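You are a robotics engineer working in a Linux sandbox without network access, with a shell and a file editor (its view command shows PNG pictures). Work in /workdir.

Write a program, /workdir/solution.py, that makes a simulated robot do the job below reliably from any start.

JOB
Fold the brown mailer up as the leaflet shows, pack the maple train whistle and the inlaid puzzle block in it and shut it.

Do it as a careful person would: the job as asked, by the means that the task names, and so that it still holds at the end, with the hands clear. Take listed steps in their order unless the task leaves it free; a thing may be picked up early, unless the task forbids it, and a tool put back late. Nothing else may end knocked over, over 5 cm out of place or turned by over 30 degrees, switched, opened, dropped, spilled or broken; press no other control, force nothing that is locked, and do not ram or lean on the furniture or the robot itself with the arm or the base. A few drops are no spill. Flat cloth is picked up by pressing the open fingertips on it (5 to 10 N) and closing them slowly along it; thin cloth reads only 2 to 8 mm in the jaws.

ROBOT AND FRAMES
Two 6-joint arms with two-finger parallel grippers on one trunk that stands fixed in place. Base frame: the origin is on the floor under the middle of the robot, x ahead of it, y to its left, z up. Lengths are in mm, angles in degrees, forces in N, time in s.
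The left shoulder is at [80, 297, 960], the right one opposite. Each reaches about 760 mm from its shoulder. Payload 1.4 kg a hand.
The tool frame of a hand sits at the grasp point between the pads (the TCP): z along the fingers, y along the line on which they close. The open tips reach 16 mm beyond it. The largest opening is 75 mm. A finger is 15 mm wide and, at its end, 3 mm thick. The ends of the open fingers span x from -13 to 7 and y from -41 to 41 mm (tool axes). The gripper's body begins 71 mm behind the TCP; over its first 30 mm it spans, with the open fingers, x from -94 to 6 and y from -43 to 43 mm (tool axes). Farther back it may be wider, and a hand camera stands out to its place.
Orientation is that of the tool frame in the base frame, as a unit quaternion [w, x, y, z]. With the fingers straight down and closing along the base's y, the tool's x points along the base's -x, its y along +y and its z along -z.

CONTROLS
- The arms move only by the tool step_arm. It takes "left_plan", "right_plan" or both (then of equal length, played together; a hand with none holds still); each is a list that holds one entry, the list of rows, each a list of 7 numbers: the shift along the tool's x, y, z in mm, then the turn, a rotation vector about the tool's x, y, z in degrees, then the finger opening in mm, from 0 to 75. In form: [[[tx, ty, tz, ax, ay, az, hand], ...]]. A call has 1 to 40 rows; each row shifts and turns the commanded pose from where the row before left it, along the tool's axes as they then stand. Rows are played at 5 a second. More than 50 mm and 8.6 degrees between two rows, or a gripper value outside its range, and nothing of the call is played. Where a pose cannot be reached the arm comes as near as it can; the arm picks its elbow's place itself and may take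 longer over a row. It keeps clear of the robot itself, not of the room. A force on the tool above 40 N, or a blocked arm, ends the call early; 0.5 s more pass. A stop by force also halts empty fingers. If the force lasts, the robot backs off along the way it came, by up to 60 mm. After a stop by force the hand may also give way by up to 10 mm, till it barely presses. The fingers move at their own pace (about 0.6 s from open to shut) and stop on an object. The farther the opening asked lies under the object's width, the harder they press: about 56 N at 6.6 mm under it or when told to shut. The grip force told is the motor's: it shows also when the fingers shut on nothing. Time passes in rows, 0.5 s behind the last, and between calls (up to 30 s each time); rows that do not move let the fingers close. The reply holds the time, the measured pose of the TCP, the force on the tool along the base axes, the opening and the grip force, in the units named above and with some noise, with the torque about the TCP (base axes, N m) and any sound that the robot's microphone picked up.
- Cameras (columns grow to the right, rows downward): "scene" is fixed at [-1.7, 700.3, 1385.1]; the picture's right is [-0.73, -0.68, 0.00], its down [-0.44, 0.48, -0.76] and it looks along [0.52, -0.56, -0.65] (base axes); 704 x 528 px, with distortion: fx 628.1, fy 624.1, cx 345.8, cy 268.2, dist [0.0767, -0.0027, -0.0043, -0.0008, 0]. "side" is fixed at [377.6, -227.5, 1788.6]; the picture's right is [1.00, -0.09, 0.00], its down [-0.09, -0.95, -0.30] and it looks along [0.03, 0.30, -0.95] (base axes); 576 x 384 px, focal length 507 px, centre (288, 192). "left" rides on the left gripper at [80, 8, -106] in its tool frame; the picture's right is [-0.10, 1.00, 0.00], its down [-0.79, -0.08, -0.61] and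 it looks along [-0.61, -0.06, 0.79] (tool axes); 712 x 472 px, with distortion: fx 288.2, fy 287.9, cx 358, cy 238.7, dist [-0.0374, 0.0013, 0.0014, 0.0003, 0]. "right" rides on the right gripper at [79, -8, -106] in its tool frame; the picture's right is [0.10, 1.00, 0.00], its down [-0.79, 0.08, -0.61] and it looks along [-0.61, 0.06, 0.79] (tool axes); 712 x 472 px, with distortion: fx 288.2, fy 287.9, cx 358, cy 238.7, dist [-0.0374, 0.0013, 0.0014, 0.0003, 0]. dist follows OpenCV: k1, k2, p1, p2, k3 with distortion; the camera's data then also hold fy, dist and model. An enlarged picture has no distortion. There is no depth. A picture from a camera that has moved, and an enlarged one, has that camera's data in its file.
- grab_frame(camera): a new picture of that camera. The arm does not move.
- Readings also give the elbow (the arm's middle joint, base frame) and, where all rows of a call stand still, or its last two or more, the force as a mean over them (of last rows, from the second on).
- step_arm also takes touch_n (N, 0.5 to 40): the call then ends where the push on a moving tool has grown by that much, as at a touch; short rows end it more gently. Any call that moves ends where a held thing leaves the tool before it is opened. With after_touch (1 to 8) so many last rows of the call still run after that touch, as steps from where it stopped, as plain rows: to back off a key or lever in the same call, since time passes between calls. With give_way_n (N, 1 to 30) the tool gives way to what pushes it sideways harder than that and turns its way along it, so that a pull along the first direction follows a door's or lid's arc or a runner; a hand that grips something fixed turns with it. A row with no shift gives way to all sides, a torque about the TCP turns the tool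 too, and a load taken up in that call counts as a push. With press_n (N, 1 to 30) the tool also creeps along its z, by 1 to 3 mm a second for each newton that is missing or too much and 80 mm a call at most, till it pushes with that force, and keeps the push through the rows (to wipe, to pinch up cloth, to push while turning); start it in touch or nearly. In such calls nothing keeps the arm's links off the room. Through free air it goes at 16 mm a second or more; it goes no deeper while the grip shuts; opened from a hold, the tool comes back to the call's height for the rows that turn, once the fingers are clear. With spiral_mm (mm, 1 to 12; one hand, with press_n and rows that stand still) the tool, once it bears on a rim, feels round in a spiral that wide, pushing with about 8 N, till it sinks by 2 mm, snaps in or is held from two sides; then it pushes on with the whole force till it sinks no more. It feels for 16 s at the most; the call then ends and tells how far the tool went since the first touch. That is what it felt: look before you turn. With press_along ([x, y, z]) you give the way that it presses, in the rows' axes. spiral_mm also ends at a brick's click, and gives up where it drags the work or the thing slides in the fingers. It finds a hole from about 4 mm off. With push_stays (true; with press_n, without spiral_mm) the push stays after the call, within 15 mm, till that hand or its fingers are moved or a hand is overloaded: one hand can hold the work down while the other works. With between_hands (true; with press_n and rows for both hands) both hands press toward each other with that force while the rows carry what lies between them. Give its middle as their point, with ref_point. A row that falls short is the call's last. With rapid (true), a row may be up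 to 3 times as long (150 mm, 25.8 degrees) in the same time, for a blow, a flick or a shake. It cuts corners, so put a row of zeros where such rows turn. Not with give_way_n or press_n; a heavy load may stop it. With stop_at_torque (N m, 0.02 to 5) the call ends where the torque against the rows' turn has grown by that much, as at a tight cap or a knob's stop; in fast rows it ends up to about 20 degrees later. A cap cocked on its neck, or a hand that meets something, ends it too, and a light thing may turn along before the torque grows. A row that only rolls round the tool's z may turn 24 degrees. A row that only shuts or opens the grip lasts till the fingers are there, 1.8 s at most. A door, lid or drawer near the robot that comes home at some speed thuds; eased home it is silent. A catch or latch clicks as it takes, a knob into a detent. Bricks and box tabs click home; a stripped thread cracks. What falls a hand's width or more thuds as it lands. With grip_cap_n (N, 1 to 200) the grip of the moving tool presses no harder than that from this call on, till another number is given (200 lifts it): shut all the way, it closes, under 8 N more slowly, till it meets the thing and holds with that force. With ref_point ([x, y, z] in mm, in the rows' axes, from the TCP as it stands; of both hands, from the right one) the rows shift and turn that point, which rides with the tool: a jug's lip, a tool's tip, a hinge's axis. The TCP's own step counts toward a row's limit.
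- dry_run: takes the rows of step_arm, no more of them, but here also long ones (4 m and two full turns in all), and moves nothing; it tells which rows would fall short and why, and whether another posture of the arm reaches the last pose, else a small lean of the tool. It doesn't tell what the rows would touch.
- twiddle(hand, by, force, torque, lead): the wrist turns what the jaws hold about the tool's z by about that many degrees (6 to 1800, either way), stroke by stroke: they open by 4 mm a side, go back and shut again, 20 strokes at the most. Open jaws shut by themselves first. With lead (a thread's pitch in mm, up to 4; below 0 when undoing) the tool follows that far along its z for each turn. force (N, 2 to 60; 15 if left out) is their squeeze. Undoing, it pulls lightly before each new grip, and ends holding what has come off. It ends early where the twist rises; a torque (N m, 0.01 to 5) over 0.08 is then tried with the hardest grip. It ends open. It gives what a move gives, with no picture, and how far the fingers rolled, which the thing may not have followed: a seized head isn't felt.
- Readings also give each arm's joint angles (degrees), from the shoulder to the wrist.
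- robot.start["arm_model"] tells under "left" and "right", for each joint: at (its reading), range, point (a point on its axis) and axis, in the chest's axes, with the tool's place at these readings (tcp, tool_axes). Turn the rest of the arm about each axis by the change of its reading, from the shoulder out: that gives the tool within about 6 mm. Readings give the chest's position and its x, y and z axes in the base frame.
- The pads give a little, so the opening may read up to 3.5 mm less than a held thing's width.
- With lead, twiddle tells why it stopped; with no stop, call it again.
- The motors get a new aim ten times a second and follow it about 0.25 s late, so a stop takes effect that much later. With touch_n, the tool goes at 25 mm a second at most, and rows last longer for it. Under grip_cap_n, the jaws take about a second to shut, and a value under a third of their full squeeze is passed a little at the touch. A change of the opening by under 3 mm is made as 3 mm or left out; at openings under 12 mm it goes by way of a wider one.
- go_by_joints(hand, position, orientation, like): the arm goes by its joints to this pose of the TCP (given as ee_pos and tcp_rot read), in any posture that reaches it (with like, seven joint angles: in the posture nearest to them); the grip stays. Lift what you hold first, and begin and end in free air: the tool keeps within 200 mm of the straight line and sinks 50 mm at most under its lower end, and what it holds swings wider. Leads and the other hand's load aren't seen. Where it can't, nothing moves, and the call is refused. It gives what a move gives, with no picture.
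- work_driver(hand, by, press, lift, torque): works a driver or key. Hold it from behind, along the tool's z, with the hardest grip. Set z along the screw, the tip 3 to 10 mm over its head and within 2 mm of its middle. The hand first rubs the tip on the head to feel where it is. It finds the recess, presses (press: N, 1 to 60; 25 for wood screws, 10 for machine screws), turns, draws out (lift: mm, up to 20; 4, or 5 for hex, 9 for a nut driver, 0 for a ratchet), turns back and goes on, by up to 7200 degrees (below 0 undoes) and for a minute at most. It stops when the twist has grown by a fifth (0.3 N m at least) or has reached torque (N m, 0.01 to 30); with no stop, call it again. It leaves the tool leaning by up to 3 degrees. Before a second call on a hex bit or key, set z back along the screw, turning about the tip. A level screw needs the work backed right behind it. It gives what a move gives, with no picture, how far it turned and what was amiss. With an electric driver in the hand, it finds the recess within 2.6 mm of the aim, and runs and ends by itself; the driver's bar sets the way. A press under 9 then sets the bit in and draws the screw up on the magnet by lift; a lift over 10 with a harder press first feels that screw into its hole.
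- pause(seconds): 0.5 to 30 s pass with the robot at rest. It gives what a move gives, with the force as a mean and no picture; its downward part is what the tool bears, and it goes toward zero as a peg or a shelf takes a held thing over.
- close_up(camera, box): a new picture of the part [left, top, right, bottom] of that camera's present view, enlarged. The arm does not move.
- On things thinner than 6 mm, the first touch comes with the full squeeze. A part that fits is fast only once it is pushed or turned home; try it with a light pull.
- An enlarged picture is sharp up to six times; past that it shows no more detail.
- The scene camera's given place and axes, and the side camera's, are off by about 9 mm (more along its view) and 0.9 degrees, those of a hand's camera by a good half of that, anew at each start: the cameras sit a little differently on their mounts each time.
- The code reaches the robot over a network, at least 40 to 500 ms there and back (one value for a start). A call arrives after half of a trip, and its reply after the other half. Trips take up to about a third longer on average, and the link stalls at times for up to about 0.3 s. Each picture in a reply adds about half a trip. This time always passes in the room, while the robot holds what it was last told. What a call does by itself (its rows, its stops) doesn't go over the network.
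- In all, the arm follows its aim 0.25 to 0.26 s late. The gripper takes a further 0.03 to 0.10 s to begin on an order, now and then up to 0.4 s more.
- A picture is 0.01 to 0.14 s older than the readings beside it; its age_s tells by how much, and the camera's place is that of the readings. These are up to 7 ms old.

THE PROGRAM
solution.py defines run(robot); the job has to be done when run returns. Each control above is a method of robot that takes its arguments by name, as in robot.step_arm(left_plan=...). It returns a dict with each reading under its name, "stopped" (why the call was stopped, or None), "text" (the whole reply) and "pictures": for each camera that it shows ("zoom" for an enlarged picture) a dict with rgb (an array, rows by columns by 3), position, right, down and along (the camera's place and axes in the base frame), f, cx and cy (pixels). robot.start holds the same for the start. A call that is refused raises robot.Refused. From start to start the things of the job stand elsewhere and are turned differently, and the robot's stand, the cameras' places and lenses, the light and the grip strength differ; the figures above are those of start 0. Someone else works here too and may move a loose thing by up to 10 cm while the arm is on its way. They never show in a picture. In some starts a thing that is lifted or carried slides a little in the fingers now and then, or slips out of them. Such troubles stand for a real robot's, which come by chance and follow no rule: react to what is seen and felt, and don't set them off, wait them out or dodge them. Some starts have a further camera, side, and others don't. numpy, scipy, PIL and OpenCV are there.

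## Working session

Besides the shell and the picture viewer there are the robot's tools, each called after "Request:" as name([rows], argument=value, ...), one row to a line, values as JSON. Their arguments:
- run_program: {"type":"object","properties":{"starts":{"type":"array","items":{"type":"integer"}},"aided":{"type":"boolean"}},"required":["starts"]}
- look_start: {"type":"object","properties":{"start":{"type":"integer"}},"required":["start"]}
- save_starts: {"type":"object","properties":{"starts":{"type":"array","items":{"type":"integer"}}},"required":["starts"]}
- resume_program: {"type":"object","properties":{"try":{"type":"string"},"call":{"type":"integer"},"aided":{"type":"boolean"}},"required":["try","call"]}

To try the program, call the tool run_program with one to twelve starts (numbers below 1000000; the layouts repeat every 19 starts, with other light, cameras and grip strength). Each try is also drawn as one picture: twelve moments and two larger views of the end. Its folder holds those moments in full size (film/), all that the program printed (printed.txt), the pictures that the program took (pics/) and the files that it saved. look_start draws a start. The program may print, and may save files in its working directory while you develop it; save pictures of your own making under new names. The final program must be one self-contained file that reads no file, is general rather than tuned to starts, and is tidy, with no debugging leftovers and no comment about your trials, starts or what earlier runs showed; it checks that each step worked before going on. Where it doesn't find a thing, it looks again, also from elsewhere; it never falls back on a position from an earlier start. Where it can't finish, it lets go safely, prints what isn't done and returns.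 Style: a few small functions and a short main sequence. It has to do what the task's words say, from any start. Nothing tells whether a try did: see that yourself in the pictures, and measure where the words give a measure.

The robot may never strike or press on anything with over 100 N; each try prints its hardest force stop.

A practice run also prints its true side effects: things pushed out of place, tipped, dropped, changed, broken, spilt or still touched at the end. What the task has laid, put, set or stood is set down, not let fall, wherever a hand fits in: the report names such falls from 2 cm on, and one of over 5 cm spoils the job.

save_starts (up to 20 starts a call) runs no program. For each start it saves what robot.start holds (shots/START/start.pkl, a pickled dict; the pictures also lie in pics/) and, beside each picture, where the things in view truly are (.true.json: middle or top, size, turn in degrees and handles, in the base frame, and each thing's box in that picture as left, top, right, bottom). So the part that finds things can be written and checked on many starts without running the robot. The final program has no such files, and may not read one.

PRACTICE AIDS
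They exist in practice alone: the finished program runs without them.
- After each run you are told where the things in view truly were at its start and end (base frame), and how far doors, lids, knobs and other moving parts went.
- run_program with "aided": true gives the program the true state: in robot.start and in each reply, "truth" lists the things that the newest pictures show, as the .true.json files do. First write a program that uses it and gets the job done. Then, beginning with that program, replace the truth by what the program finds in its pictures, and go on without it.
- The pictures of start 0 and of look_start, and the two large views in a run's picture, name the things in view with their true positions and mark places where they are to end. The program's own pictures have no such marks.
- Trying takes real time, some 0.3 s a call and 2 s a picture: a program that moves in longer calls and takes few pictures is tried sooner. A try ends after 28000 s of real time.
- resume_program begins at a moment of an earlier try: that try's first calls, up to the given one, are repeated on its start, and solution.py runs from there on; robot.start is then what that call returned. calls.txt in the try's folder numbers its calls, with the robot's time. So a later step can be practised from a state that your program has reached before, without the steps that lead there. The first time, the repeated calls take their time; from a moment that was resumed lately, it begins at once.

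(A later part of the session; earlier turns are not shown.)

```bash
cd /workdir/src; cat g_walls.py h_sides.py
```

```text
# ---------------------------------------------------------------- lifting flat panels, moving the blank, raising walls

OUTWARD = {"front": -1, "back": 1}
EAR_LENGTH = 55.3


def ear_of(wall, side):
    return f"{HAND[side]} {wall} ear"


def springs_back_to(angle):
    """Where a crease comes to rest after it has been folded this far."""
    return 0.57 * angle - 6.6


def pry_plan(rig, arm, name, along, width):
    """With one fingertip in a flat panel's crease and one at its edge, the hand leans over and takes the edge along."""
    panel = PANELS[name]
    crease = panel_pose(panel.parent, rig.belief.angles) @ pose(panel.hinge * (1, 1, 0) + along * X,
                                                                axes_from(Z, np.cross(panel.axis, Z)))
    flat = [other for other in PANELS if panel_pose(other, rig.belief.angles)[2, 2] > 0.94]
    heading, pitch = grid((90, -90), range(45, 130, 5))

    def stage(lean, height, opening, push=0):
        rotation = turn(Y, lean) @ aim(heading, pitch)
        ways = touch((10, 0, height), rotation, opening, np.sign(rotation[:, 0, 1]), (0, 0, -push)).within(crease)
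        return Stage(ways, {}, ("table", name, *flat), ((pitch - 90) / 40) ** 2, np.arange(len(pitch)))

    span = width + 10
    return plan(rig, arm, [stage(-3.5, 15, 75), stage(-3.5, 3, 75, 12), stage(-3.5, 3, span, 12), stage(-1.5, 3, span, 12),
                           stage(12, 3, width, 12), stage(52, 3, width - 3, 12), stage(52, 15, 75), stage(20, 60, 75)])


def pry(rig, found):
    arm, (_, down, closed, levelled, begun, leaning, loose, clear) = found.arm, approach(rig, found)
    log("pry", arm.name, np.round(found.spares), round(found.cost, 1))
    rig.move({arm: [replace(down, push=(0, 0, 0)), down]}, pace=6, rest=2)
    shutting = [closed] * 2 + [closed.toward(levelled, share) for share in np.linspace(0, 1, 10)]
    rig.move({arm: [replace(way, opening=0) for way in shutting]}, grip_cap_n=6)
    rig.st("caught", arm)
    leans = [levelled.toward(begun, 0.4), levelled.toward(begun, 0.7), begun, leaning]
    rig.move({arm: [replace(way, opening=0) for way in leans]}, pace=12)
    rig.st("leant", arm)
    rig.move({arm: [replace(leaning, opening=75, push=(0, 0, -3)), loose, clear]}, grip_cap_n=200)


def ear_stages(rig, wall, side, folds, places=None):
    """Stages that pinch an ear's corner and then carry its wall through some angles, the ear bending as suits the arm."""
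    ear, angles = ear_of(wall, side), rig.belief.angles
    slant, flip, bend = grid(range(30, 111, 10), (1, -1), range(-40, 81, 5))
    corner = np.column_stack([OUTWARD[wall] * (59 + np.interp(slant, (0, 45, 90), (48, 40, 27))),
                              side * (95 + np.interp(slant, (0, 45, 90), (20, 35, 47))), np.full(len(slant), BOARD / 2)])
    fingers = -between(OUTWARD[wall] * X, side * Y, slant)
    grasps, families = pose(corner, axes_from(fingers, flip[:, None] * np.cross(Z, fingers))), slant * flip
    now, first = panel_pose(ear, angles) @ grasps, panel_pose(ear, {wall: folds[0], ear: bend}) @ grasps
    around = pose(apply(now, -7 * Z) - apply(first, -7 * Z)) @ first
    lower_tip = apply(around, FINGERTIP)[:, 2] - 17 * abs(around[:, 2, 1])
    around = pose(np.clip(7 - lower_tip, 0, 9)[:, None] * around[:, :3, 1] * np.sign(around[:, 2:3, 1])) @ around
    askew = 0.004 * ((bend - angles[ear]) ** 2 + (folds[0] - angles[wall]) ** 2)
    stages = [Stage(Way(pose(-35 * now[:, :3, 2]) @ around, 32), {}, (ear,), askew, families),
              Stage(Way(around, 32), {}, (ear,), askew, families)]
    for fold, place in zip(folds, places or [None] * len(folds)):
        least, most = np.interp(fold, (0, 90, 145), (-10, -25, -40)), np.interp(fold, (90, 120, 145), (80, 10, -10))
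        stages.append(Stage(Way(panel_pose(ear, {wall: fold, ear: bend}) @ grasps, 0), {wall: fold}, (ear,),
                            1e3 * ((bend < least) | (bend > most)), families, place))
    return stages


def clear_place(rig, x, y, heading):
    """The place nearest to a wanted one where the mailer is on the table and off the leaflet and the tray."""
    points = mailer_points(on_table((0, 0, heading)), rig.belief.angles)
    x = max(x, rig.near_end - 20 - points[SAMPLE_PANEL == 0, 0].min())
    x = min(x, (rig.far_end + 0.3 * (points[:, 2] - TABLE) - points[:, 0]).min())
    while rig.tray.distance(points + (x, y, 0)).min() < 22:
        y += 5
    return vec(x, y, heading)


def is_at(rig, place):
    return (abs(rig.belief["place"] - place) < (14, 18, 6)).all()


def is_lifted(rig, wall):
    return rig.belief[wall] + rig.belief[ear_of(wall, LEFT)] > 18


def lift_ear(rig, wall):
    ear = ear_of(wall, LEFT)
    pry(rig, min((pry_plan(rig, arm, ear, OUTWARD[wall] * 83, EAR_LENGTH) for arm in rig.arms.values()),
                 key=lambda each: each.cost))
    rig.belief.expect({ear: 24})


def drag(rig, target):
    """Slide the mailer toward a place: by its lid if that stands, else by a left ear, which has to be lifted first."""
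    stops = [rig.belief["place"]] + [clear_place(rig, *stop) for stop in np.linspace(rig.belief["place"], target, 7)[1:]]
    places, choices = list(map(on_table, stops)), []
    if rig.belief["back"] > 60:
        choices = [(clamp_plan(rig, arm, places[1:], limit=20), None) for arm in rig.arms.values()]
    else:
        for wall in OUTWARD:
            with rig.belief.supposing({} if is_lifted(rig, wall) else {ear_of(wall, LEFT): 24}):
                stages = ear_stages(rig, wall, LEFT, [rig.belief[wall]] * len(places), places)
                choices.append((plan(rig, rig.left, stages, limit=30), wall))
    found, wall = min(choices, key=lambda choice: choice[0].cost - 10 * len(choice[0].ways) + 18 * (choice[1] == "front"))
    if len(found.ways) < 4:
        raise Astray
    if wall and not is_lifted(rig, wall):
        return lift_ear(rig, wall)
    pinch(rig, found)
    rig.move({found.arm: list(map(Way.within, found.ways[2:], places))}, pace=12, rest=3)
    rig.belief.reset("place", stops[len(found.ways) - 3], (8, 8, 4))
    rig.st("dragged", found.arm)
    let_go(rig, found.arm, back=45 if wall else 85)
    rig.belief.expect({ear_of(wall, LEFT): 25} if wall else {})


def move_to(rig, x, y, heading):
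    target = clear_place(rig, x, y, heading)
    insist(rig, "the mailer does not move to where it can be worked on", lambda: is_at(rig, target), drag, target)


def fold_by_ear(rig, wall):
    """Fold a wall by its left ear as far as the arm gets, and hold it there for the crease to set."""
    now, choices = rig.belief[wall], []
    for head_start in (0, 15, 30) if now > 12 else (0,):
        folds = np.r_[now + head_start:146:14, 153]
        found = plan(rig, rig.left, ear_stages(rig, wall, LEFT, folds), limit=25 if now < 12 and wall == "back" else 32)
        choices.append((found, folds[:max(len(found.ways) - 2, 0)]))
    found, folds = min(choices, key=lambda choice: choice[0].cost - choice[1].max(initial=0))
    if len(folds) < 2:
        raise Astray
    arm, ways, rest = found.arm, pinch(rig, found), springs_back_to(folds[-1])
    rig.move({arm: [replace(way, push=(0, 0, -3)) for way in ways[1:]]}, pace=12)
    rig.st(f"fold {folds[-1]:.0f}", arm)
    rig.call("pause", seconds=25)
    rig.move({arm: [replace(way, push=(0, 0, -1.5)) for way, fold in zip(ways, folds) if fold > rest + 22][::-1] or ways[-1:]},
             pace=12)
    let_go(rig, arm, ways[abs(folds - rest - 8).argmin()])
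    rig.belief.expect({wall: rest + 5, **{ear_of(wall, side): 10 for side in HAND}})


def folding_place(rig, wall):
    """Where the left hand can follow a wall's ear all the way round; the leaflet may leave little room for the lid."""
    if wall == "front":
        return clear_place(rig, 422, 175, -19)
    x = clear_place(rig, np.clip(rig.far_end - 295, 320, 365), 230, 14)[0]
    return clear_place(rig, x, np.clip(rig.belief["place"][1], 200, 260), np.interp(x, (305, 340, 390), (5, 18, 27)))


def raise_wall(rig, wall):
    """The next step toward having a wall stand: get the mailer in place, lift the wall's left ear, or fold."""
    place = folding_place(rig, wall)
    if not is_at(rig, place):
        drag(rig, place)
    elif not is_lifted(rig, wall):
        lift_ear(rig, wall)
    else:
        fold_by_ear(rig, wall)


def raise_walls(rig):
    insist(rig, "the back wall does not stand", lambda: rig.belief["back"] > 82, raise_wall, "back", tries=14)
    rig.mark("back")
    insist(rig, "the front wall does not stand", lambda: rig.belief["front"] > 66, raise_wall, "front", tries=10)
# ---------------------------------------------------------------- ears and side walls

# Points on the edges of the shut fingers.
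STYLUS = np.array([(x, y * np.interp(z, (-60, -13, 0, 16), (26, 7, 4.5, 2.3)), z) for z in range(16, -70, -4)
                   for x in np.linspace(np.interp(z, (-52, -40, 16), (-90, -58, -4)), 8, 4) for y in (-1, 1)])


def hold_plan(rig, arm):
    """Pinch the front wall from above, near the arm's own end and leaning away from the other."""
    lean, flip, along = grid(range(-10, 56, 5), (1, -1), (40, 50, 60))
    grasps = grasps_at(-105, arm.side * along, -between(-X, arm.side * Y, lean), flip)
    body = apply(panel_pose("front", {"front": 90}) @ grasps, BODY_BALLS[:, :3])
    crowding = np.exp(-(arm.side * body[..., 1] - BODY_BALLS[:, 3]).min(1) / 25)
    return plan(rig, arm, grip_stages(rig, "front", grasps, [{"front": 87}], crowding))


def take_hold(rig, arm):
    if rig.other(arm).holds:
        let_go(rig, rig.other(arm))
        park(rig, rig.other(arm))
        raise Astray
    held, = pinch(rig, hold_plan(rig, arm))
    rig.move({arm: [replace(held, push=(0, 0, -4))]})
    rig.belief.expect({"front": 87}, 4)


def hold(rig, arm):
    insist(rig, "the front wall cannot be held", lambda: arm.holds, take_hold, arm)


def set_ear(rig, arm, wall):
    """Pinch a folded ear from above and bring it, and its wall, square."""
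    ear = ear_of(wall, arm.side)
    slant, flip = grid(range(0, 61, 5), (1, -1))
    grasps = grasps_at(OUTWARD[wall] * 99, arm.side * 130, -between(OUTWARD[wall] * X, arm.side * Y, slant), flip)
    stages = grip_stages(rig, ear, grasps, [{}, {wall: 92, ear: 90}, {wall: 86, ear: 90}])
    _, beyond, square = pinch(rig, plan(rig, arm, stages))
    rig.move({arm: [beyond]}, pace=6, rest=8)
    rig.st("beyond", arm)
    rig.move({arm: [square]}, pace=3)
    let_go(rig, arm)
    rig.belief.expect({wall: 84, ear: 90}, 4)


def stylus_stage(name, angles, spot, outward, tilts, slants, back=0, push=1.5):
    """The shut fingers' tip on the underside of a panel, at a spot of the flat blank.

    The hand is tilted off the panel's face, and slanted from a direction along it toward the panel's far edge."""
    tilt, slant, roll = grid(tilts, slants, range(-180, 180, 15))
    far = np.cross(PANELS[name].axis, Z)
    fingers = -between(between(outward, -far, slant), -Z, tilt)
    rotation = axes_from(fingers, Z) @ turn(Z, roll)
    points = vec(*spot, 0) + (STYLUS - FINGERTIP) @ rotation.swapaxes(1, 2)
    proud = np.where(outside_by(name, points) < 0, points[..., 2], 0).max(1)
    ways = touch(vec(*spot, 0) - proud[:, None] * Z - back * fingers, rotation, push=push * Z)
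    return Stage(ways.within(panel_pose(name, angles)), angles, (name,), (proud / 10) ** 2)


def ear_plan(rig, arm, wall):
    ear, angles = ear_of(wall, arm.side), rig.belief.angles

    def stage(bend, **more):
        return stylus_stage(ear, {**angles, ear: bend}, (OUTWARD[wall] * 87, arm.side * 133), OUTWARD[wall] * X,
                            (-30, -15, 0, 15, 30, 45), (-20, 0, 20, 35, 50), **more)

    start = angles[ear] - 18
    return plan(rig, arm, [stage(start, back=55, push=0), stage(start, push=0),
                           *map(stage, np.linspace(start + 25, 152, 7)), stage(75, push=0), stage(70, back=55, push=0)])


def fold_ear(rig, arm, wall):
    hold(rig, rig.other(arm))
    found = ear_plan(rig, arm, wall)
    log("ear", np.round(found.spares), found.cost)
    _, *ways, loose, clear = approach(rig, found)
    rig.move({arm: ways}, pace=12)
    rig.call("pause", seconds=20)
    rig.st("swept", arm)
    rig.move({arm: [*ways[-2:-4:-1], loose, clear]}, pace=15)
    rig.belief.expect({ear_of(wall, arm.side): 86})


def fold_ears(rig):
    for arm in (rig.right, rig.left):
        for wall in OUTWARD:
            ear = ear_of(wall, arm.side)
            insist(rig, f"the {ear} does not stay in", lambda: rig.belief[ear] > 72, fold_ear, arm, wall)


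TABS = 4                # each clicks as it drops into its slot
SPRUNG = 25             # a side flap that stands higher than this has been folded before


def flap_of(side):
    return [f"{HAND[side]} {part}" for part in ("outer", "inner", "rim")]


def side_plan(rig, arm):
    """The shut fingers lift a side flap and bend it over; opening, they then roll it down round the ears."""
    side, (pitch, along) = arm.side, grid(range(45, 91, 5), range(-35, 11, 5))

    def stage(y, z, lean, opening, folds, press=0):
        tips = np.column_stack([along, 0 * along + side * y, 0 * along + z])
        ways = touch(tips, turn(X, -side * lean) @ aim(0, pitch), opening, -side, (0, 0, -press))
        touching = ("table", "floor", *flap_of(side), ear_of("front", side), ear_of("back", side))
        return Stage(ways, dict(zip(flap_of(side), folds)), touching, (along / 40) ** 2 + ((pitch - 90) / 80) ** 2)

    now = [rig.belief[name] for name in flap_of(side)[:2]]
    if now[0] > SPRUNG:
        stages = []
        for rise, radius, lean in zip(np.r_[now[0] - vec(12, 12), np.linspace(now[0] - 10, 95, 7)], (110, 75, *[48] * 7),
                                      (50, 50, *np.linspace(50, 27, 7))):
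            tip = vec(98, 0) + radius * vec(*cos_sin(rise)) - 64 * vec(*cos_sin(-lean))
            stages.append(stage(*tip, lean, 62, (max(rise, now[0]), *now[1:])))
    else:
        stages = [stage(y, z, 50, 0, (0, 0)) for y, z in ((255, 30), (238, 13), (208, 13))]
        for rise in (25, 45, 65, 85):
            stages.append(stage(*(vec(98, 0) + 104 * vec(*cos_sin(rise))), np.interp(rise, (25, 85), (50, 28)), 0, (rise, 0)))
    for dip in (-60, -35, -10, 15, 35, 52, 66)[len(stages) - 7:]:
        y, z = vec(92, 63) - np.interp(dip, (-10, 66), (42, 59)) * vec(*cos_sin(dip))
        lean = np.interp(dip, (0, 60), (25, 0))
        stages.append(stage(y, z, lean, (102 - 6 * (now[0] > SPRUNG) - y) / cos_sin(lean)[0], (90, 45 + dip / 2), 2 * (dip > -20)))
    return plan(rig, arm, [*stages, *(stage(*values, (90, 90)) for values in (
        (94, 12, 0, 0), (94, 12, -10, 0), (80, 12, 0, 28), (80, 85, 0, 28)))])


def latch(rig, arm, shut):
    """With the rolled-down wall squeezed between the fingers, lean the hand inward till the tabs click into their slots."""
    along, before = apply(shut.tool, FINGERTIP)[0], rig.clicks

    def way(lean, press, height=12, opening=0):
        rotation = turn(X, arm.side * lean) @ shut.tool[:3, :3]
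        return touch((along, arm.side * 94.5, height), rotation, opening, 0, (0, 0, -press)).within(rig.belief.place)

    def is_low():
        return apply(arm.tool, FINGERTIP)[2] < TABLE + 8

    room = Room(rig, arm, touching=("table", *PANELS))
    for again in (False, True):
        if again:                                # fingertips that rest on the floor cannot press the wall down
            rig.move({arm: [way(0, 0, 12, 16), way(0, 0, 23, 16)]}, pace=4, rest=2)
            rig.move({arm: [way(0, 0, 21)]}, rest=4)
            rig.st("regrip", arm)
        for lean, press in ((0, 8), (4, 10), (8, 12), (12, 14), (16, 16), (20, 16), (24, 16)):
            log("latch room", round(room.spare(way(lean, press))))
            if rig.clicks > before + 1 or room.spare(way(lean, press)) < 0 or not rig.move({arm: [way(lean, press)]}, 6, 3, again=0):
                break
            rig.st(f"lean {lean}", arm)
        done = rig.clicks > before + 1 or not is_low()
        rig.move({arm: [way(0, 4)]}, pace=6)
        if done:
            return


def slide(rig, holder, target):
    """Take the mailer to a place with the hand that holds its front wall."""
    held = holder.way.within(inverse(rig.belief.place))
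    stops = np.linspace(rig.belief["place"], target, 5)[1:]
    rig.move({holder: [replace(held.within(on_table(stop)), push=(0, 0, -1)) for stop in stops]}, pace=6)
    rig.move({holder: [held.within(on_table(target))]}, rest=3)
    rig.belief.reset("place", target, (8, 8, 4))
    survey(rig)


def fold_side(rig, arm):
    """Tip the mailer so that the fingers get under a side flap, then roll the flap up, over and down."""
    side, holder, flap = arm.side, rig.other(arm), flap_of(arm.side)
    hold(rig, holder)
    target = clear_place(rig, *{LEFT: (385, 195, 0), RIGHT: (365, 170, 20)}[side])
    if not is_at(rig, target):
        slide(rig, holder, target)
    flat = rig.belief[flap[0]] <= SPRUNG
    if flat and (rig.belief["back"] < 83 or abs(rig.belief[ear_of("back", side)] - 90) > 5):
        set_ear(rig, arm, "back")
    found, held = side_plan(rig, arm), holder.way
    log("side", np.round(found.spares), found.cost)
    *ways, _, loose, clear = approach(rig, found)
    pivot = rig.belief.place @ pose((0, -side * (100 if rig.belief[flap_of(-side)[0]] > 60 else 150), 0))
    if flat:
        tipped = held.within(pivot @ pose(rotation=turn(X, side * 9.5)) @ inverse(pivot))
        rig.move({holder: [replace(tipped, push=(0, 0, 0))]}, pace=4)
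    rig.move({arm: ways[1:3]}, pace=10)
    rig.st("under", arm)
    rig.move({arm: [ways[3]], holder: [held]}, pace=6)
    rig.move({arm: ways[4:10]}, pace=10)
    rig.st("over", arm)
    rig.move({arm: ways[10:]}, pace=6, rest=4)
    rig.st("shut", arm, holder)
    rig.mark(f"squeezed {arm.name}")
    rig.belief.expect({**dict(zip(flap, (90, 90))), "front": 88, "back": 88}, 7)
    if 5 < arm.width < 16:
        latch(rig, arm, found.ways[-4])
    rig.move({arm: [loose, clear]}, pace=10)
    rig.st("out", arm)


def rim_plan(rig, arm):
    """Both fingertips press on the rim of a side wall, which drives its tabs home."""
    heading, pitch, tilt = grid((90, -90), (80, 85, 90, 95, 100), range(0, 21, 5))
    rotation = turn(Y, -tilt) @ aim(heading, pitch)

    def stage(height, press):
        ways = touch(vec(0, arm.side * 93.5, height) + 3 * rotation[:, :, 0], rotation, 50, 0, (0, 0, -press))
        touching = (*flap_of(arm.side), *(ear_of(wall, arm.side) for wall in OUTWARD))
        return Stage(ways, {}, touching, ((pitch - 90) / 10) ** 2 + (tilt / 5) ** 2, np.arange(len(tilt)))

    return plan(rig, arm, [stage(85, 0), stage(64, 0), *(stage(63, press) for press in (*range(2, 22, 2), 21, 21, 21, 21, 14, 7, 0)), stage(90, 0)])


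def press_rims(rig):
    for arm in (rig.right, rig.left):
        if rig.clicks < TABS:
            found = rim_plan(rig, arm)
            log("rim", np.round(found.spares), found.cost)
            rig.move({arm: approach(rig, found)[1:]}, pace=3, rest=3)
            rig.st("rim", arm)
            park(rig, arm)
    rig.belief.expect()


def fold_sides(rig):
    for arm in (rig.left, rig.right):
        outer, inner, _ = flap_of(arm.side)
        insist(rig, f"the {arm.name} side wall does not stay folded", lambda: rig.belief[outer] > 80, fold_side, arm)
        rig.belief.fix({inner: 90, **{ear_of(wall, arm.side): 90 for wall in OUTWARD}})
        rig.mark(f"side {arm.name}")
    let_go(rig, rig.left)
    survey(rig)
    move_to(rig, 380, 65, -30)
    rig.mark("turned")
    insist(rig, "the side walls' tabs have not all clicked home", lambda: rig.clicks >= TABS, press_rims)
    rig.belief.fix(dict.fromkeys(("front", "back", "left outer", "right outer"), 90))
```

```bash
cd /workdir/src; cat i_pack.py j_lid.py m_main.py; cat ../dev/harness.py ../dev/build.py; cat ../solution.py
```

```text
# ---------------------------------------------------------------- packing

def pack_plan(rig, arm, item):
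    """Take an item across its width and lay it along a wall of the mailer, leaning away from that wall."""
    lying, width = inverse(rig.belief.place) @ item.pose, item.size[1]

    def stage(centre, heading, leans, favoured, up, opening, touching):
        pitch, flip, lean, tip = grid(range(60, 121, 10), (0, 180), leans, (-10, -5, 0, 5, 10))
        grasps = touch((0, 0, 2.5 - item.size[2] / 2), aim(0, pitch)).tool @ pose(3 * X)
        rise = up + width / 2 * abs(cos_sin(lean)[1]) + (opening < width + 10) * item.size[0] / 2 * abs(cos_sin(tip)[1])
        tools = pose(centre + np.outer(rise, Z), turn(Z, heading) @ turn(X, lean) @ turn(Y, tip) @ turn(Z, flip)) @ grasps
        costs = ((lean - favoured) / 6) ** 2 + ((pitch - 90) / 30) ** 2 + (tip / 7) ** 2 + 1e3 * (opening > width + 10) * abs(tip)
        return Stage(Way(tools, opening, (0, 0, -1.5 * (up == 0))), {}, touching, costs, pitch)

    heading, away = to_twist(lying)[5], -np.sign(item.spot)
    taking = [stage(lying[:3, 3], heading, range(-15, 16, 3), 0, up, width + 22, ("tray", "table")) for up in (55, 0)]
    laying = [stage(vec(item.spot, arm.side * (60 - item.size[0] / 2), BOARD + item.size[2] / 2), 90, away * np.arange(2, 26, 2),
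                    away * 11, up, width + 5, ("table", "floor")) for up in (80, 0)]
    return plan(rig, arm, taking + laying)


def pick_up(rig, arm, item, above, around):
    """Grip an item as it is seen to lie from just above it, and lift it; gives the waypoint at which it was taken."""
    lying = item.pose
    travel(rig, arm, above)
    rig.settle(arm)
    if not rig.spot(rig.picture(arm.name), item, lying[:3, 3], 30):
        raise Astray
    change = to_twist(inverse(lying) @ item.pose)
    change[5] = wrapped(change[5], 180)
    log("item", change, item.score)
    if np.linalg.norm(change) > 30:
        raise Astray
    around = around.within(lying @ from_twist(change) @ inverse(lying))
    rig.move({arm: [around.shifted(28 * Z)]}, pace=10)
    rig.settle(arm)
    rig.move({arm: [around]}, pace=6, rest=2)
    rig.st("around", arm)
    if apply(arm.tool, FINGERTIP)[2] < apply(around.tool, FINGERTIP)[2] + 9:
        rig.move({arm: [replace(around, opening=0)]}, rest=5, grip_cap_n=200)
    rig.st("grip", arm)
    if abs(arm.width - item.size[1] + 1) > 4:
        rig.move({arm: [around, around.shifted(55 * Z)]}, pace=10)
        raise Astray
    rig.move({arm: [replace(around.shifted(30 * Z), opening=0)]}, pace=10)
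    held = inverse(around.tool) @ item.pose
    arm.load = np.array([(*apply(held, (x * item.size[0], 0, 0)), 20) for x in (-0.4, -0.2, 0.2, 0.4)])
    return around


def set_down(rig, arm, laid):
    """Lower the held item till it rests, and draw the opened fingers off it."""
    arm.load = arm.load[:0]
    rig.move({arm: [replace(way, opening=0) for way in (laid.shifted(55 * Z), laid.shifted(10 * Z), laid)]}, pace=8, rest=3)
    rig.st("laid", arm)
    rig.move({arm: [replace(laid, push=(0, 0, 0))]}, rest=4)
    rig.move({arm: [laid.shifted(-25 * laid.tool[:3, 2]), laid.shifted(80 * Z)]}, pace=8)


def pack(rig, item):
    """Put an item into the mailer; if the mailer turns out to have moved, put the item back."""
    find(rig, item, *[each.pose[:3, 3] for each in (item, rig.tray) if each.pose is not None])
    if is_packed(rig, item):
        return
    found = min((pack_plan(rig, arm, item) for arm in rig.arms.values()), key=lambda each: each.cost)
    log("pack", found.arm.name, np.round(found.spares), found.cost)
    if found.cost > 300:
        raise Unfinished(f"the {item.name} is out of reach")
    arm, (above, around, over, laid) = found.arm, found.ways
    park(rig, rig.other(arm))
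    taken = pick_up(rig, arm, item, above.within(rig.belief.place), around.within(rig.belief.place))
    try:
        approach(rig, replace(found, ways=[replace(over, opening=0)]))
    except (Astray, Unfinished):
        travel(rig, arm, replace(taken.shifted(55 * Z), opening=0))
        set_down(rig, arm, taken)
        raise
    set_down(rig, arm, laid.within(rig.belief.place))
    rig.spot(rig.picture(arm.name), item, apply(rig.belief.place, item.spot * X), 50)
    rig.belief.expect()


def is_packed(rig, item):
    return item.pose is not None and (abs(apply(inverse(rig.belief.place), item.pose[:3, 3])[:2]) < (48, 70)).all()
# ---------------------------------------------------------------- the lid

BENT = 35               # a flap that stands at more than this has been folded
CAGE = 39.0             # the opening at which the fingertips keep the tuck folded while they ride on its corner
TUCKED = 116.0          # here the tuck meets the wings; folded no farther, it springs back against the front wall


def crease_frame(name, angles):
    """A frame on a panel's crease that rides with its parent: x toward the unfolded panel, z the way that it folds."""
    panel = PANELS[name]
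    return panel_pose(panel.parent, angles) @ pose(panel.hinge, axes_from(Z, np.cross(Z, panel.axis)))


def bend_plan(rig, arm, name, farthest):
    """Pinch a flap of the lid and bend it over."""
    slant, flip = grid(range(10, 81, 10), (1, -1))
    outward, along = (X, arm.side * Y) if name == "tuck" else (arm.side * Y, X)
    spot = vec(268, arm.side * 66) if name == "tuck" else vec(198, arm.side * 123)
    grasps = grasps_at(*spot, -between(outward, along, slant), flip)
    return plan(rig, arm, grip_stages(rig, name, grasps, [{name: fold} for fold in np.linspace(rig.belief[name], farthest, 7)]))


def bend(rig, arm, name, farthest):
    ways = pinch(rig, bend_plan(rig, arm, name, farthest))
    rig.move({arm: ways[1:]}, pace=12)
    rig.st("bend", arm, rig.other(arm))
    rig.call("pause", seconds=25)
    rig.move({arm: ways[-2:-4:-1]}, pace=12)
    let_go(rig, arm)
    rig.belief.expect({name: springs_back_to(farthest) + 7})


def rolling_stages(rig, name, tilt, flip, along, radius, moment, farthest):
    """One fingertip bends a flap of the lid on over, while the other comes round behind the lid."""
    fingers = -between(X, Y, tilt)
    rotation, crease = axes_from(fingers, flip[:, None] * np.cross(Z, fingers)), crease_frame(name, rig.belief.angles)
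    start = rig.belief[name]

    def stage(fold, opening, back=0, press=0):
        outward = between(-Z, X, fold)
        tips = radius * between(X, Z, fold) + 2 * outward + np.outer(along, Y) - back * fingers
        ways = touch(tips, rotation, opening, flip, -press * outward).within(crease)
        touching = (name, "lid") if fold > 100 else (name,)
        return Stage(ways, {name: np.clip(fold, start, 175)}, touching, (tilt / 60) ** 2, np.arange(len(tilt)))

    def span(fold):
        return radius * cos_sin(max(fold, 90))[1] + np.interp(fold, (90, 150, 175), (12, 6, -2))

    bending = [stage(fold, span(fold), 0, moment / radius * (fold < 150)) for fold in np.linspace(start + 10, farthest, 7)]
    return [stage(start - 25, 32, 45), stage(start - 25, 32), *bending]


def roll(rig, arm, ways):
    """Go through the waypoints that roll a flap over, with the other hand braced against them."""
    holder = rig.other(arm)
    held = holder.way
    for way in ways:
        braced = replace(held, push=-way.push, at=apply(inverse(held.tool) @ way.tool, FINGERTIP))
        rig.move({arm: [way], holder: [braced]}, pace=10)
    rig.st("roll", arm, holder)


def flatten_plan(rig, arm):
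    tilt, flip, along = grid(range(-40, 41, 10), (1, -1), -arm.side * vec(178, 190))
    return plan(rig, arm, rolling_stages(rig, f"{arm.name} wing", tilt, flip, along, 32, 110, 176))


def flatten(rig, arm):
    """Fold a wing flat onto the lid and keep both squeezed."""
    found = flatten_plan(rig, arm)
    log("flatten", np.round(found.spares), found.cost)
    roll(rig, arm, approach(rig, found)[1:])
    rig.call("pause", seconds=25)
    rig.belief.expect({f"{arm.name} wing": 172}, 3)


def unroll(rig, arm):
    """Open the fingers that squeeze a wing, so that it springs back clear of them."""
    held = Way(arm.tool, 0)
    inward = np.sign(held.tool[:3, 1] @ (rig.belief.place @ panel_pose("lid", rig.belief.angles))[:3, 2]) * held.tool[:3, 1]
    for opening, shift in ((25, 3), (50, 14), (75, 26)):
        rig.move({arm: [replace(held.shifted(shift * inward), opening=opening)]}, pace=6, rest=2)
    rig.move({arm: [arm.way.shifted(-back * held.tool[:3, 2]) for back in (35, 70)]}, pace=8)
    rig.belief.expect({f"{arm.name} wing": 104})
    rig.st("unrolled", arm)


def back_up(rig, arm):
    """Set the shut fingers behind the back wall, so that the mailer cannot slide away from the other hand."""
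    def stage(back):
        return stylus_stage("back", rig.belief.angles, (104, arm.side * 15), arm.side * Y, (10, 20, 30, 40), (25, 35, 45, 55), back, 0)

    found = plan(rig, arm, [stage(50), stage(0)])
    log("back up", np.round(found.spares), found.cost)
    near, there = (way.within(rig.belief.place) for way in found.ways)
    travel(rig, arm, near)
    rig.settle(arm)
    rig.move({arm: [there]}, pace=8)
    return near


def close_plan(rig, arm):
    """The fingers roll the tuck over and ride on its corner with the lid, till it is inside the front wall."""
    tilt, flip, along = grid(range(-30, 31, 10), (1, -1), (-25, 0, 25))

    def stage(lid, lag, opening, tip, finger, press, prop=0, up=0):
        fingers = -between(X, Y, tilt) @ turn(Y, lag).T
        rotation = axes_from(fingers, flip[:, None] * np.cross(turn(Y, lag) @ Z, fingers))
        angles = {**rig.belief.angles, "lid": lid, "tuck": 100}
        ways = touch(tip + np.outer(along, Y), rotation, opening, finger * flip, (-prop, 0, press))
        ways = ways.within(pose(up * Z) @ crease_frame("tuck", angles))
        return Stage(ways, angles, ("tuck", "lid"), (along / 40) ** 2, np.arange(len(tilt)))

    def riding(lid, lag):
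        radius = ((CAGE + 2) * cos_sin(lag)[0] - 2.9) / cos_sin(TUCKED)[1]
        return stage(lid, lag, CAGE, radius * between(X, Z, TUCKED) + 2 * between(-Z, X, TUCKED), 1, 2, np.interp(lid, (0, 40), (6, 8)))

    lids, on_lid = np.linspace(rig.belief["lid"], 72, 8), vec(-36, 0, -1.5)
    return plan(rig, arm, [*rolling_stages(rig, "tuck", tilt, flip, along, 38, 210, TUCKED),
                           *map(riding, lids, np.interp(lids, (0, 30, 72), (0, 22, 42))),
                           stage(74, 66, 50, on_lid, -1, 2), stage(80, 80, 50, on_lid, -1, 3),
                           stage(90, 90, 50, on_lid, -1, 12), stage(90, 90, 50, on_lid, -1, 0, up=60)])


def close_lid(rig, arm):
    rig.mark("close")
    found, holder = close_plan(rig, arm), rig.other(arm)
    log("close", np.round(found.spares), found.cost)
    ways = approach(rig, found)
    roll(rig, arm, ways[1:9])
    rig.move({arm: [ways[9]], holder: [replace(holder.way, push=(0, 0, 0))]}, pace=8, rest=3)
    rig.st("vee", arm, holder)
    unroll(rig, holder)
    away = back_up(rig, holder)
    behind = holder.way
    for way in ways[10:]:
        rig.move({arm: [way], holder: [replace(behind, push=way.push * (-0.6, -0.6, 0))]}, pace=8, rest=2)
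        rig.st("close", arm, holder)
    rig.move({holder: [away]}, pace=15)
    rig.belief.expect({"lid": 90, "tuck": 90})


def steadied(rig, arm, step, *arguments):
    """The next move toward a step of one hand's, for which the other hand has to hold the lid."""
    holder = rig.other(arm)
    if not holder.holds and rig.belief[f"{holder.name} wing"] < BENT:
        pinch(rig, clamp_plan(rig, holder))
    elif not holder.holds:
        flatten(rig, holder)
    elif arm.holds and arm.width > 4:
        unroll(rig, arm)
    elif arm.holds:
        let_go(rig, arm, back=85)
    else:
        step(rig, arm, *arguments)


def shut_lid(rig):
    for arm, name, farthest in ((rig.left, "left wing", 120), (rig.right, "right wing", 120), (rig.right, "tuck", 82)):
        insist(rig, f"the lid's {name} does not stay bent", lambda: rig.belief[name] > BENT, steadied, arm, bend, name, farthest, tries=7)
    rig.mark("wings")
    insist(rig, "the lid is not shut", lambda: rig.belief["lid"] > 84, steadied, rig.left, close_lid, tries=3)
# ---------------------------------------------------------------- the job

def steps(rig):
    get_bearings(rig)
    rig.mark("begun")
    raise_walls(rig)
    rig.mark("walls")
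    move_to(rig, 385, 195, 0)
    fold_ears(rig)
    rig.mark("ears")
    fold_sides(rig)
    rig.mark("open")
    for item in rig.items:
        insist(rig, f"the {item.name} is not in the mailer", lambda: is_packed(rig, item), pack, item)
    rig.mark("packed")
    move_to(rig, 383, 65, 0)
    rig.mark("placed")
    shut_lid(rig)
"""dev harness round the core: logging, truth, marks for resume"""
import traceback,sys,os,re,pickle,copy,builtins,glob,time
sys.path.insert(0,'/workdir/dev')
import core
from core import *
import model, geo
np.set_printoptions(precision=1,suppress=True,linewidth=190)
def log(*a):
    with open('log.txt','a') as f: builtins.print(*a,file=f)
core.log=log
def say(*a): log(*a); builtins.print(*a)
TRUE={'front wall':'front','back wall':'back','lid':'lid','tuck flap':'tuck'}
SHORT={'front':'F','back':'B','lid':'lid','tuck':'tuck'}
for s,k in (('left','L'),('right','R')):
    for a,b_,c in (('outer wall','outer','O'),('wall top','rim','T'),('inner wall','inner','I'),('front ear','front ear','f'),('back ear','back ear','b'),('lid wing','wing','W')):
        TRUE[f'{s} {a}']=f'{s} {b_}'; SHORT[f'{s} {b_}']=k+c
def tied(a):
    a={k:a.get(k,0.) for k in FOLDED_BY}
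    for s in HAND.values(): a[s+' inner']=(a[s+' inner']+a.pop(s+' rim'))/2
    return a
class Dev(Rig):
    watch=0; touching=(); gauge=np.zeros(3); fit=(0,0)
    def __init__(s,robot):
        super().__init__(robot); s.n=0; s.truth={}; s.marks={}; s.note(robot.start); s.t=0; s.keep=[]
    def note(s,r):
        for t in r.get('truth',[]) or []: s.truth[t['name'].replace('brown mailer ','')]=t
    def call(s,control,**k):
        s.n+=1
        if s.robot is None:
            grips=any(fr.name in('pinch','flatten','pack') for fr in traceback.extract_stack()) and not any(fr.name=='travel' for fr in traceback.extract_stack())
            for a in s.arms.values():
                a.joints=a.goal; a.reading=linkage(a.side,a.goal)[2]
                if a.opening or f'{a.name}_plan' in k and (a.width>2 or grips): a.width=a.opening or 2*grips
            if sys._getframe(3).f_code.co_name=='fold_side':
                a=sys._getframe(3).f_locals['arm']; a.width=a.opening or 8
            fr=sys._getframe()
            while fr and fr.f_code.co_name not in('pack',): fr=fr.f_back
            if fr and 'arm' in fr.f_locals and fr.f_locals['arm'].opening==0: fr.f_locals['arm'].width=fr.f_locals['item'].size[1]-1
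            if any(fr.name in('latch','press_rims') for fr in traceback.extract_stack()): s.clicks+=.4
            return {'stopped':None,'text':''}
        r=super().call(control,**k)
        if r.get('stopped')=='refused': log('REFUSED',s.n,r['text']); s.n-=1; return r
        s.note(r); s.t=r.get('time',s.t)
        if control not in('grab_frame','close_up'):
            for l in r['text'].split('\n'):
                if l.strip() and not re.match(r'(time|stops so far|left_|right_|chest|(left|right) joints allow)',l): log('   >>',s.n,l[:260])
        return r
    def picture(s,camera):
        if s.robot is None: return
        p=super().picture(camera)
        os.makedirs('obs',exist_ok=True)
        data={k:v for k,v in p.data.items() if k!='rgb'}
        pickle.dump(dict(n=s.n,camera=camera,why=sys._getframe(1).f_code.co_name,data=data,reading={a.side:a.reading for a in s.arms.values()},width={a.side:a.width for a in s.arms.values()},load={a.side:a.load for a in s.arms.values()},belief=copy.deepcopy(s.belief),truth=copy.deepcopy(s.truth)),open(f'obs/{s.n:03d}.pkl','wb'))
        return p
    def move(s,paths,*a,**k):
        worst=(99,); cur={arm:arm.way for arm in s.arms.values()}; low=(99,)
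        for leg in range(max(map(len,paths.values()))):
            nxt={arm:(paths[arm][min(leg,len(paths[arm])-1)] if arm in paths else cur[arm]) for arm in cur}
            for arm in paths:
                q=arm.joints_for(nxt[arm].tool); low=min(low,(round(joint_margin(q)),leg,arm.name,q.round().tolist()))
            if np.linalg.norm(nxt[s.left].tool[:3,3]-nxt[s.right].tool[:3,3])<330 and (leg%2==0 or leg==max(map(len,paths.values()))-1):
                worst=min(worst,(round(model.arm_gap(nxt[s.left].tool,nxt[s.left].opening,nxt[s.right].tool,nxt[s.right].opening)),leg))
            cur=nxt
        for arm in paths:
            g=min(model.body_gap(arm.name,w.tool) for w in paths[arm][::2]+paths[arm][-1:])
            if g<5: log('!! platform',s.n+1,arm.name,round(g))
        for arm in paths:
            if s.watch:
                g=s.gaps(arm,paths[arm][-1],s.watch); g={k:v for k,v in g.items() if k not in s.touching}
                if g: log('!! near',s.n+1,arm.name,g)
        if worst[0]<8: log('!! hands gap',s.n+1,worst)
        if low[0]<0: log('!! reach',s.n+1,low)
        return super().move(paths,*a,**k)
    def settle(s,*arms,**k):
        super().settle(*arms,**k)
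        if s.robot is not None:
            for a in arms:
                with open('trim.txt','a') as f: builtins.print(a.side,*a.goal.round(2),*(a.command-a.joints).round(2),*a.heading.round(2),file=f)
    def true_angles(s): return {TRUE[k]:t['now'] for k,t in s.truth.items() if k in TRUE}
    def true_place(s):
        m=s.truth['brown mailer']; return vec(*m['centre'][:2],wrapped(m['yaw']+90,180))
    def state(s):
        if 'brown mailer' not in s.truth: return ''
        a=s.true_angles(); m=s.truth['brown mailer']
        box=[k for k in FOLDED_BY if k not in('lid','tuck') and 'wing' not in k]
        if all(abs(a.get(k,0)-90)<5 for k in box): a={k:v for k,v in a.items() if k not in box}
        for side in HAND.values():
            mine=[k for k in box if k.startswith(side)]
            if all(abs(a.get(k,0)-90)<5 for k in mine): a={k:v for k,v in a.items() if k not in mine}
        return ' '.join(f'{SHORT[k]}={a[k]:.0f}' for k in FOLDED_BY if abs(a.get(k,0))>2.5)+f" | {s.true_place()} z{m['centre'][2]:.0f} t{m.get('tilt')}"
    def tip(s,arm,finger=0): return apply(inverse(s.belief.place)@arm.tool,FINGERTIP+finger*(arm.width/2+1)*Y)
    def st(s,tag,*arms,finger=0):
        log(f'[{s.n}] {tag}',*[f'{a.name[0]}{s.tip(a,finger)} F{(s.belief.place[:3,:3].T@a.force).round().astype(int)} w{a.width:.0f}/{getattr(a,"squeeze",0):.0f}' for a in arms],s.state())
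    def mark(s,name):
        if name=='begun' and s.truth: s.set_gauge()
        s.marks[name]=pickle.dumps({k:v for k,v in s.__dict__.items() if k not in('robot','marks')})
        pickle.dump(s.marks,open('marks.pkl','wb')); log('MARK',name,s.n,f't={s.t:.0f}',s.state(),time.strftime('%H:%M'))
    def believed(s):
        a=s.belief.angles; return ' '.join(f'{SHORT[k]}={a[k]:.0f}' for k in s.belief.free if abs(a[k])>3.5)+f" | {s.belief['place'].round()}"
    def wrong(s,lim=6):
        if 'brown mailer' not in s.truth: return ''
        a=tied(s.true_angles()); e=s.belief['place']-s.true_place()-s.gauge
        return (f'!! off {e} ' if abs(e).max()>4 else '')+' '.join(f"?{SHORT[k]}={s.belief[k]:.0f}/{a[k]:.0f}" for k in HINGES if abs(s.belief[k]-a[k])>lim)
    def sync_items(s):
        for it,n in zip(s.items,('maple train whistle','inlaid puzzle block')):
            t=s.truth.get(n)
            if t: it.pose=pose(vec(*t['centre']),turn(Z,t['yaw']))
    def study(s,pictures):
        if s.robot is None:
            for k in HINGES: s.belief.reset(k,s.belief[k],.05)
            return True
        ok=super().study(pictures); log(f'[{s.n}] t={s.t:.0f}','seen' if ok else '!! UNSEEN',f'{s.fit[0]/max(s.fit[1],1):.2f}',s.believed(),s.wrong()); return ok
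    def learn(s,*a):
        return s.robot is None or super().learn(*a)
    def glance(s,arm):
        if s.robot is None: return
        before=s.tip(arm)
        try: super().glance(arm)
        except Astray: log(f'[{s.n}] !! ASTRAY glance',s.fit[0].round(),s.fit[1].round(),s.wrong()); raise
        log(f'[{s.n}] glance {s.fit[0]:.0f}/{s.fit[1]:.0f}',s.tip(arm)-before,s.wrong())
    def spot(s,picture,thing,near,reach):
        if s.robot is None:
            thing.score=1
            if sys._getframe(1).f_code.co_name=='pack': thing.pose=pose(near)
            return True
        before=thing.pose; ok=super().spot(picture,thing,near,reach)
        if thing is not s.tray or before is None or np.linalg.norm(before[:2,3]-thing.pose[:2,3])>15:
            log(f'[{s.n}] spot',thing.name,f'{thing.score:.2f}',*((thing.pose[:2,3],round(to_twist(thing.pose)[5])) if ok else ('!! not seen',)))
        return ok
    def set_gauge(s): s.gauge=s.belief['place']-s.true_place(); log('gauge',s.gauge)
    def gaps(s,arm,way=None,lim=8):
        M=arm.tool if way is None else way.tool
        return model.box_gaps(M,arm.width if way is None else way.opening,{SHORT[k]:v for k,v in s.belief.angles.items()},s.belief.place,arm.name,lim)
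def resume(robot,run,name):
    marks=pickle.load(open(glob.glob(f'/workdir/runs/{run}*')[0]+'/marks.pkl','rb'))
    s=Dev.__new__(Dev); s.__dict__.update(pickle.loads(marks[name])); s.robot=robot; s.marks={name:marks[name]}; s.far_end=getattr(s,'far_end',710); s.near_end=getattr(s,'near_end',200)
    for a in s.arms.values() if robot else ():
        before=a.reading; a.read(robot.start) if 'left_ee_pos' in robot.start else None
        if abs(before-a.reading).max()>1: say('RESUME MISMATCH',a.name,before[:3,3],a.reading[:3,3])
    return s
def guarded(rig,*steps):
    try:
        for step in steps: step(rig)
        say('DONE',rig.state() or rig.believed())
    except Unfinished as e: say('UNFINISHED',e,rig.state() or rig.believed())
    except Astray: say('ASTRAY',rig.state())
"""concatenate src/*.py into dev/core.py (and, with 'final', solution.py)"""
import glob,sys
def build():
    text='\n\n'.join(open(f).read() for f in sorted(glob.glob('/workdir/src/[a-z]_*.py')))
    open('/workdir/dev/core.py','w').write(text); return text
if __name__=='__main__':
    t=build()
    if 'final' in sys.argv: open('/workdir/solution.py','w').write(t)
    print(t.count('\n'),'lines')
import sys; sys.path.insert(0,'/workdir/dev')
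from plan import *
def run(robot):
    guarded(Dev(robot),steps)
```

```bash
cd /workdir/runs; ls | tail -12; for s in 46; do echo == $s; awk '/MARK side left/{f=1} f' 064_start$s/log.txt | cut -c1-230 | head -75; done
```

```text
062_start55
062_start56
063_start43
063_start45
064_start39
064_start40
064_start41
064_start44
064_start45
064_start46
064_start48
064_start51
== 46
MARK side left 415 t=1385 F=87 B=88 LO=90 LT=79 LI=100 Lf=90 Lb=90 Rf=88 Rb=90 RW=13 | [374. 254.  -4.] z742 t0 05:03
--- fold_side right
--- take_hold left
[417] away r[-63.1 -60.6  61.3] F[ 1  2 -1] w32/0 F=87 B=88 LO=90 LT=79 LI=100 Lf=90 Lb=90 Rf=88 Rb=90 RW=13 | [374. 254.  -4.] z741 t0
[426] t=1428 seen 0.67 F=89 B=87 LO=89 Rf=91 Rb=89 RW=12 | [376. 247.  -5.] 
--- take_hold left
[428] glance 151/233 [ 0.6 -0.2 -0.2] 
pinch left [ 8. 11. 11.] 1.3
[433] shut l[-60.6  58.9  31.6] F[2 0 0] w2/58 F=88 B=88 LO=90 LT=79 LI=100 Lf=90 Lb=90 Rf=88 Rb=90 RW=13 | [374. 255.  -4.] z742 t0
[438] t=1461 seen 0.63 F=89 B=86 LO=89 Rf=90 Rb=90 RW=12 | [373. 248.  -4.] 
[444] t=1481 seen 0.69 F=88 B=87 LO=89 Rf=88 Rb=90 RW=11 | [364. 238.  20.] 
side [  4.   1.   4.  34.  36.  25.  16.  10.  14.  13.  15.  17.   4.   0.   6. -11.   6.  12.] 43.41540516063253
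[446] glance 313/357 [ 2.6 -0.5  0.4] 
[451] under r[   0.8 -208.3   15.5] F[-3  0  0] w0/42 F=88 B=88 LO=90 LT=79 LI=100 Lf=90 Lb=90 Rf=88 Rb=90 RW=13 | [363. 246.  20.] z759 t9
[453] over r[  14.5 -106.2   68.3] F[-1 -6  6] w56/0 F=88 B=88 LO=90 LT=79 LI=100 Lf=90 Lb=90 RO=91 RT=6 Rf=95 Rb=93 RW=90 | [359. 263.  25.] z741 t0
[454] shut r[ 29.  -95.1  43.3] F[ 0 -2  4] w0/46 l[-61.5  67.7  30.9] F[-1  5  7] w2/58 F=88 B=88 LO=90 LT=79 LI=100 Lf=90 Lb=90 RO=91 RT=25 RI=11 Rf=101 Rb=97 RW=152 | [359. 263.  25.] z742 t0
MARK squeezed right 454 t=1508 F=88 B=88 LO=90 LT=79 LI=100 Lf=90 Lb=90 RO=91 RT=25 RI=11 Rf=101 Rb=97 RW=152 | [359. 263.  25.] z742 t0 05:04
[455] out r[   1.1 -113.6   78.6] F[ 2 -2 -2] w28/0 F=90 B=88 LO=90 LT=79 LI=100 Lf=90 Lb=90 RO=88 RT=15 RI=3 Rf=97 Rb=90 RW=119 | [358. 261.  24.] z743 t2
[460] t=1533 seen 0.60 F=88 B=88 LO=88 RO=43 RI=11 Rf=88 Rb=90 RW=83 | [359. 251.  22.] ?RO=43/50 ?Rf=88/97
--- fold_side right
[466] t=1555 seen 0.61 F=87 B=88 LO=88 RO=44 RI=10 Rf=88 Rb=90 RW=84 | [370. 170.  19.] !! off [-4.9  0.   0.8] ?Rf=88/97
side [ 35.  28.  16.  13.   9.   8.   8.  11.  10.   8.   7.   0. -10. -11. -10. -24. -10.   1.] 2742.2391195204896
[468] glance 139/315 [ 3.   0.2 -1.9] !! off [-5.9 -0.6  0.1] ?Rf=88/97
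[473] under r[  -0.1 -117.7   53.4] F[0 0 1] w62/0 F=89 B=88 LO=90 LT=79 LI=100 Lf=90 Lb=90 RO=50 RT=12 Rf=97 Rb=90 RW=84 | [371. 174.  19.] z745 t3
[475] over r[ -9.  -84.9  51.5] F[2 0 0] w50/1 F=89 B=88 LO=90 LT=79 LI=100 Lf=90 Lb=90 RO=84 RT=14 Rf=97 Rb=90 RW=85 | [372. 175.  20.] z744 t3
[476] shut r[ -13.4 -114.1   36. ] F[-8 -9 15] w34/49 l[-52.2  53.   30.8] F[3 5 6] w2/59 F=86 B=88 LO=90 LT=79 LI=100 Lf=90 Lb=90 RO=90 RT=20 RI=-7 Rf=90 Rb=92 RW=116 | [377. 174.  16.] z743 t1
MARK squeezed right 476 t=1578 F=86 B=88 LO=90 LT=79 LI=100 Lf=90 Lb=90 RO=90 RT=20 RI=-7 Rf=90 Rb=92 RW=116 | [377. 174.  16.] z743 t1 05:06
[477] out r[ -25.5 -122.2   58.6] F[-4 -4 -4] w34/46 F=83 B=88 LO=90 LT=79 LI=100 Lf=90 Lb=90 RO=90 RT=12 RI=-3 Rf=90 Rb=90 RW=105 | [391. 171.  21.] z753 t6
   >> 478 stopped in row 20 (right hand): the force on the tool passed its limit at 42 N (the readings are from after the stop); the commanded pose is now the measured one
   >> 479 stopped in row 18 (right hand): the force on the tool passed its limit at 41 N (the readings are from after the stop); the commanded pose is now the measured one
   >> 480 stopped in row 15 (right hand): the arm was blocked; the commanded pose is now the measured one
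   >> 481 stopped (right hand): the held thing left the tool; the commanded pose is now the measured one
resync right [ 12.8   2.1  -0.5   8.  -24.5   2.8]
   >> 482 right hand out of reach, approached as far as the arm can: row 18 (row 18: the arm would meet the other arm; short by 15.0 mm and 3.0 degrees)
   >> 484 right hand out of reach, approached as far as the arm can: row 3 (row 3: joint 4 at its end (1 is at the shoulder); short by 23.0 mm and 3.0 degrees)
resync right [ 0.2  0.2 -0.3  0.1 -0.1  0.2]
[486] t=1602 !! UNSEEN -1.21 F=88 B=88 LO=89 RO=90 RI=90 Rf=88 Rb=90 RW=84 | [369. 169.  19.] !! off [ 31.1 368.4  61.1] ?RO=90/40 ?RI=90/-2
!! reach 487 (-11, 0, 'right', [39.0, 22.0, 19.0, 83.0, 50.0, 10.0])
   >> 487 right hand out of reach, approached as far as the arm can: row 22 (row 22: the arm would meet the other arm; short by 21.0 mm and 4.0 degrees)
!! reach 489 (-1, 0, 'right', [46.0, 24.0, 29.0, 83.0, 65.0, 14.0])
   >> 489 stopped in row 13 (left hand): the held thing left the tool; the commanded pose is now the measured one
   >> 490 heard: thud, thud
resync right [ 0.3 -0.5 -0.   0.  -0.   0.1]
[492] t=1623 !! UNSEEN -1.27 F=88 B=88 LO=89 RO=90 RI=90 Rf=88 Rb=90 RW=84 | [369. 169.  19.] !! off [515.1 805.4  10.1] ?RO=90/12 ?RI=90/2
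   >> 493 right hand out of reach, approached as far as the arm can: row 32 (row 32: the arm would meet the other arm; short by 4.0 mm and 1.0 degrees)
resync right [-0.  -0.6 -0.  -0.1 -0.2 -0.2]
[497] t=1643 !! UNSEEN -1.33 F=88 B=88 LO=89 RO=90 RI=90 Rf=88 Rb=90 RW=84 | [369. 169.  19.] !! off [515.1 805.4  10.1] ?RO=90/12 ?RI=90/2
UNFINISHED the mailer cannot be made out F=88 B=90 LO=90 LT=74 LI=105 Lf=90 Lb=90 RO=12 Rf=88 Rb=90 RW=84 | [-150. -632.    9.] z60 t90
```

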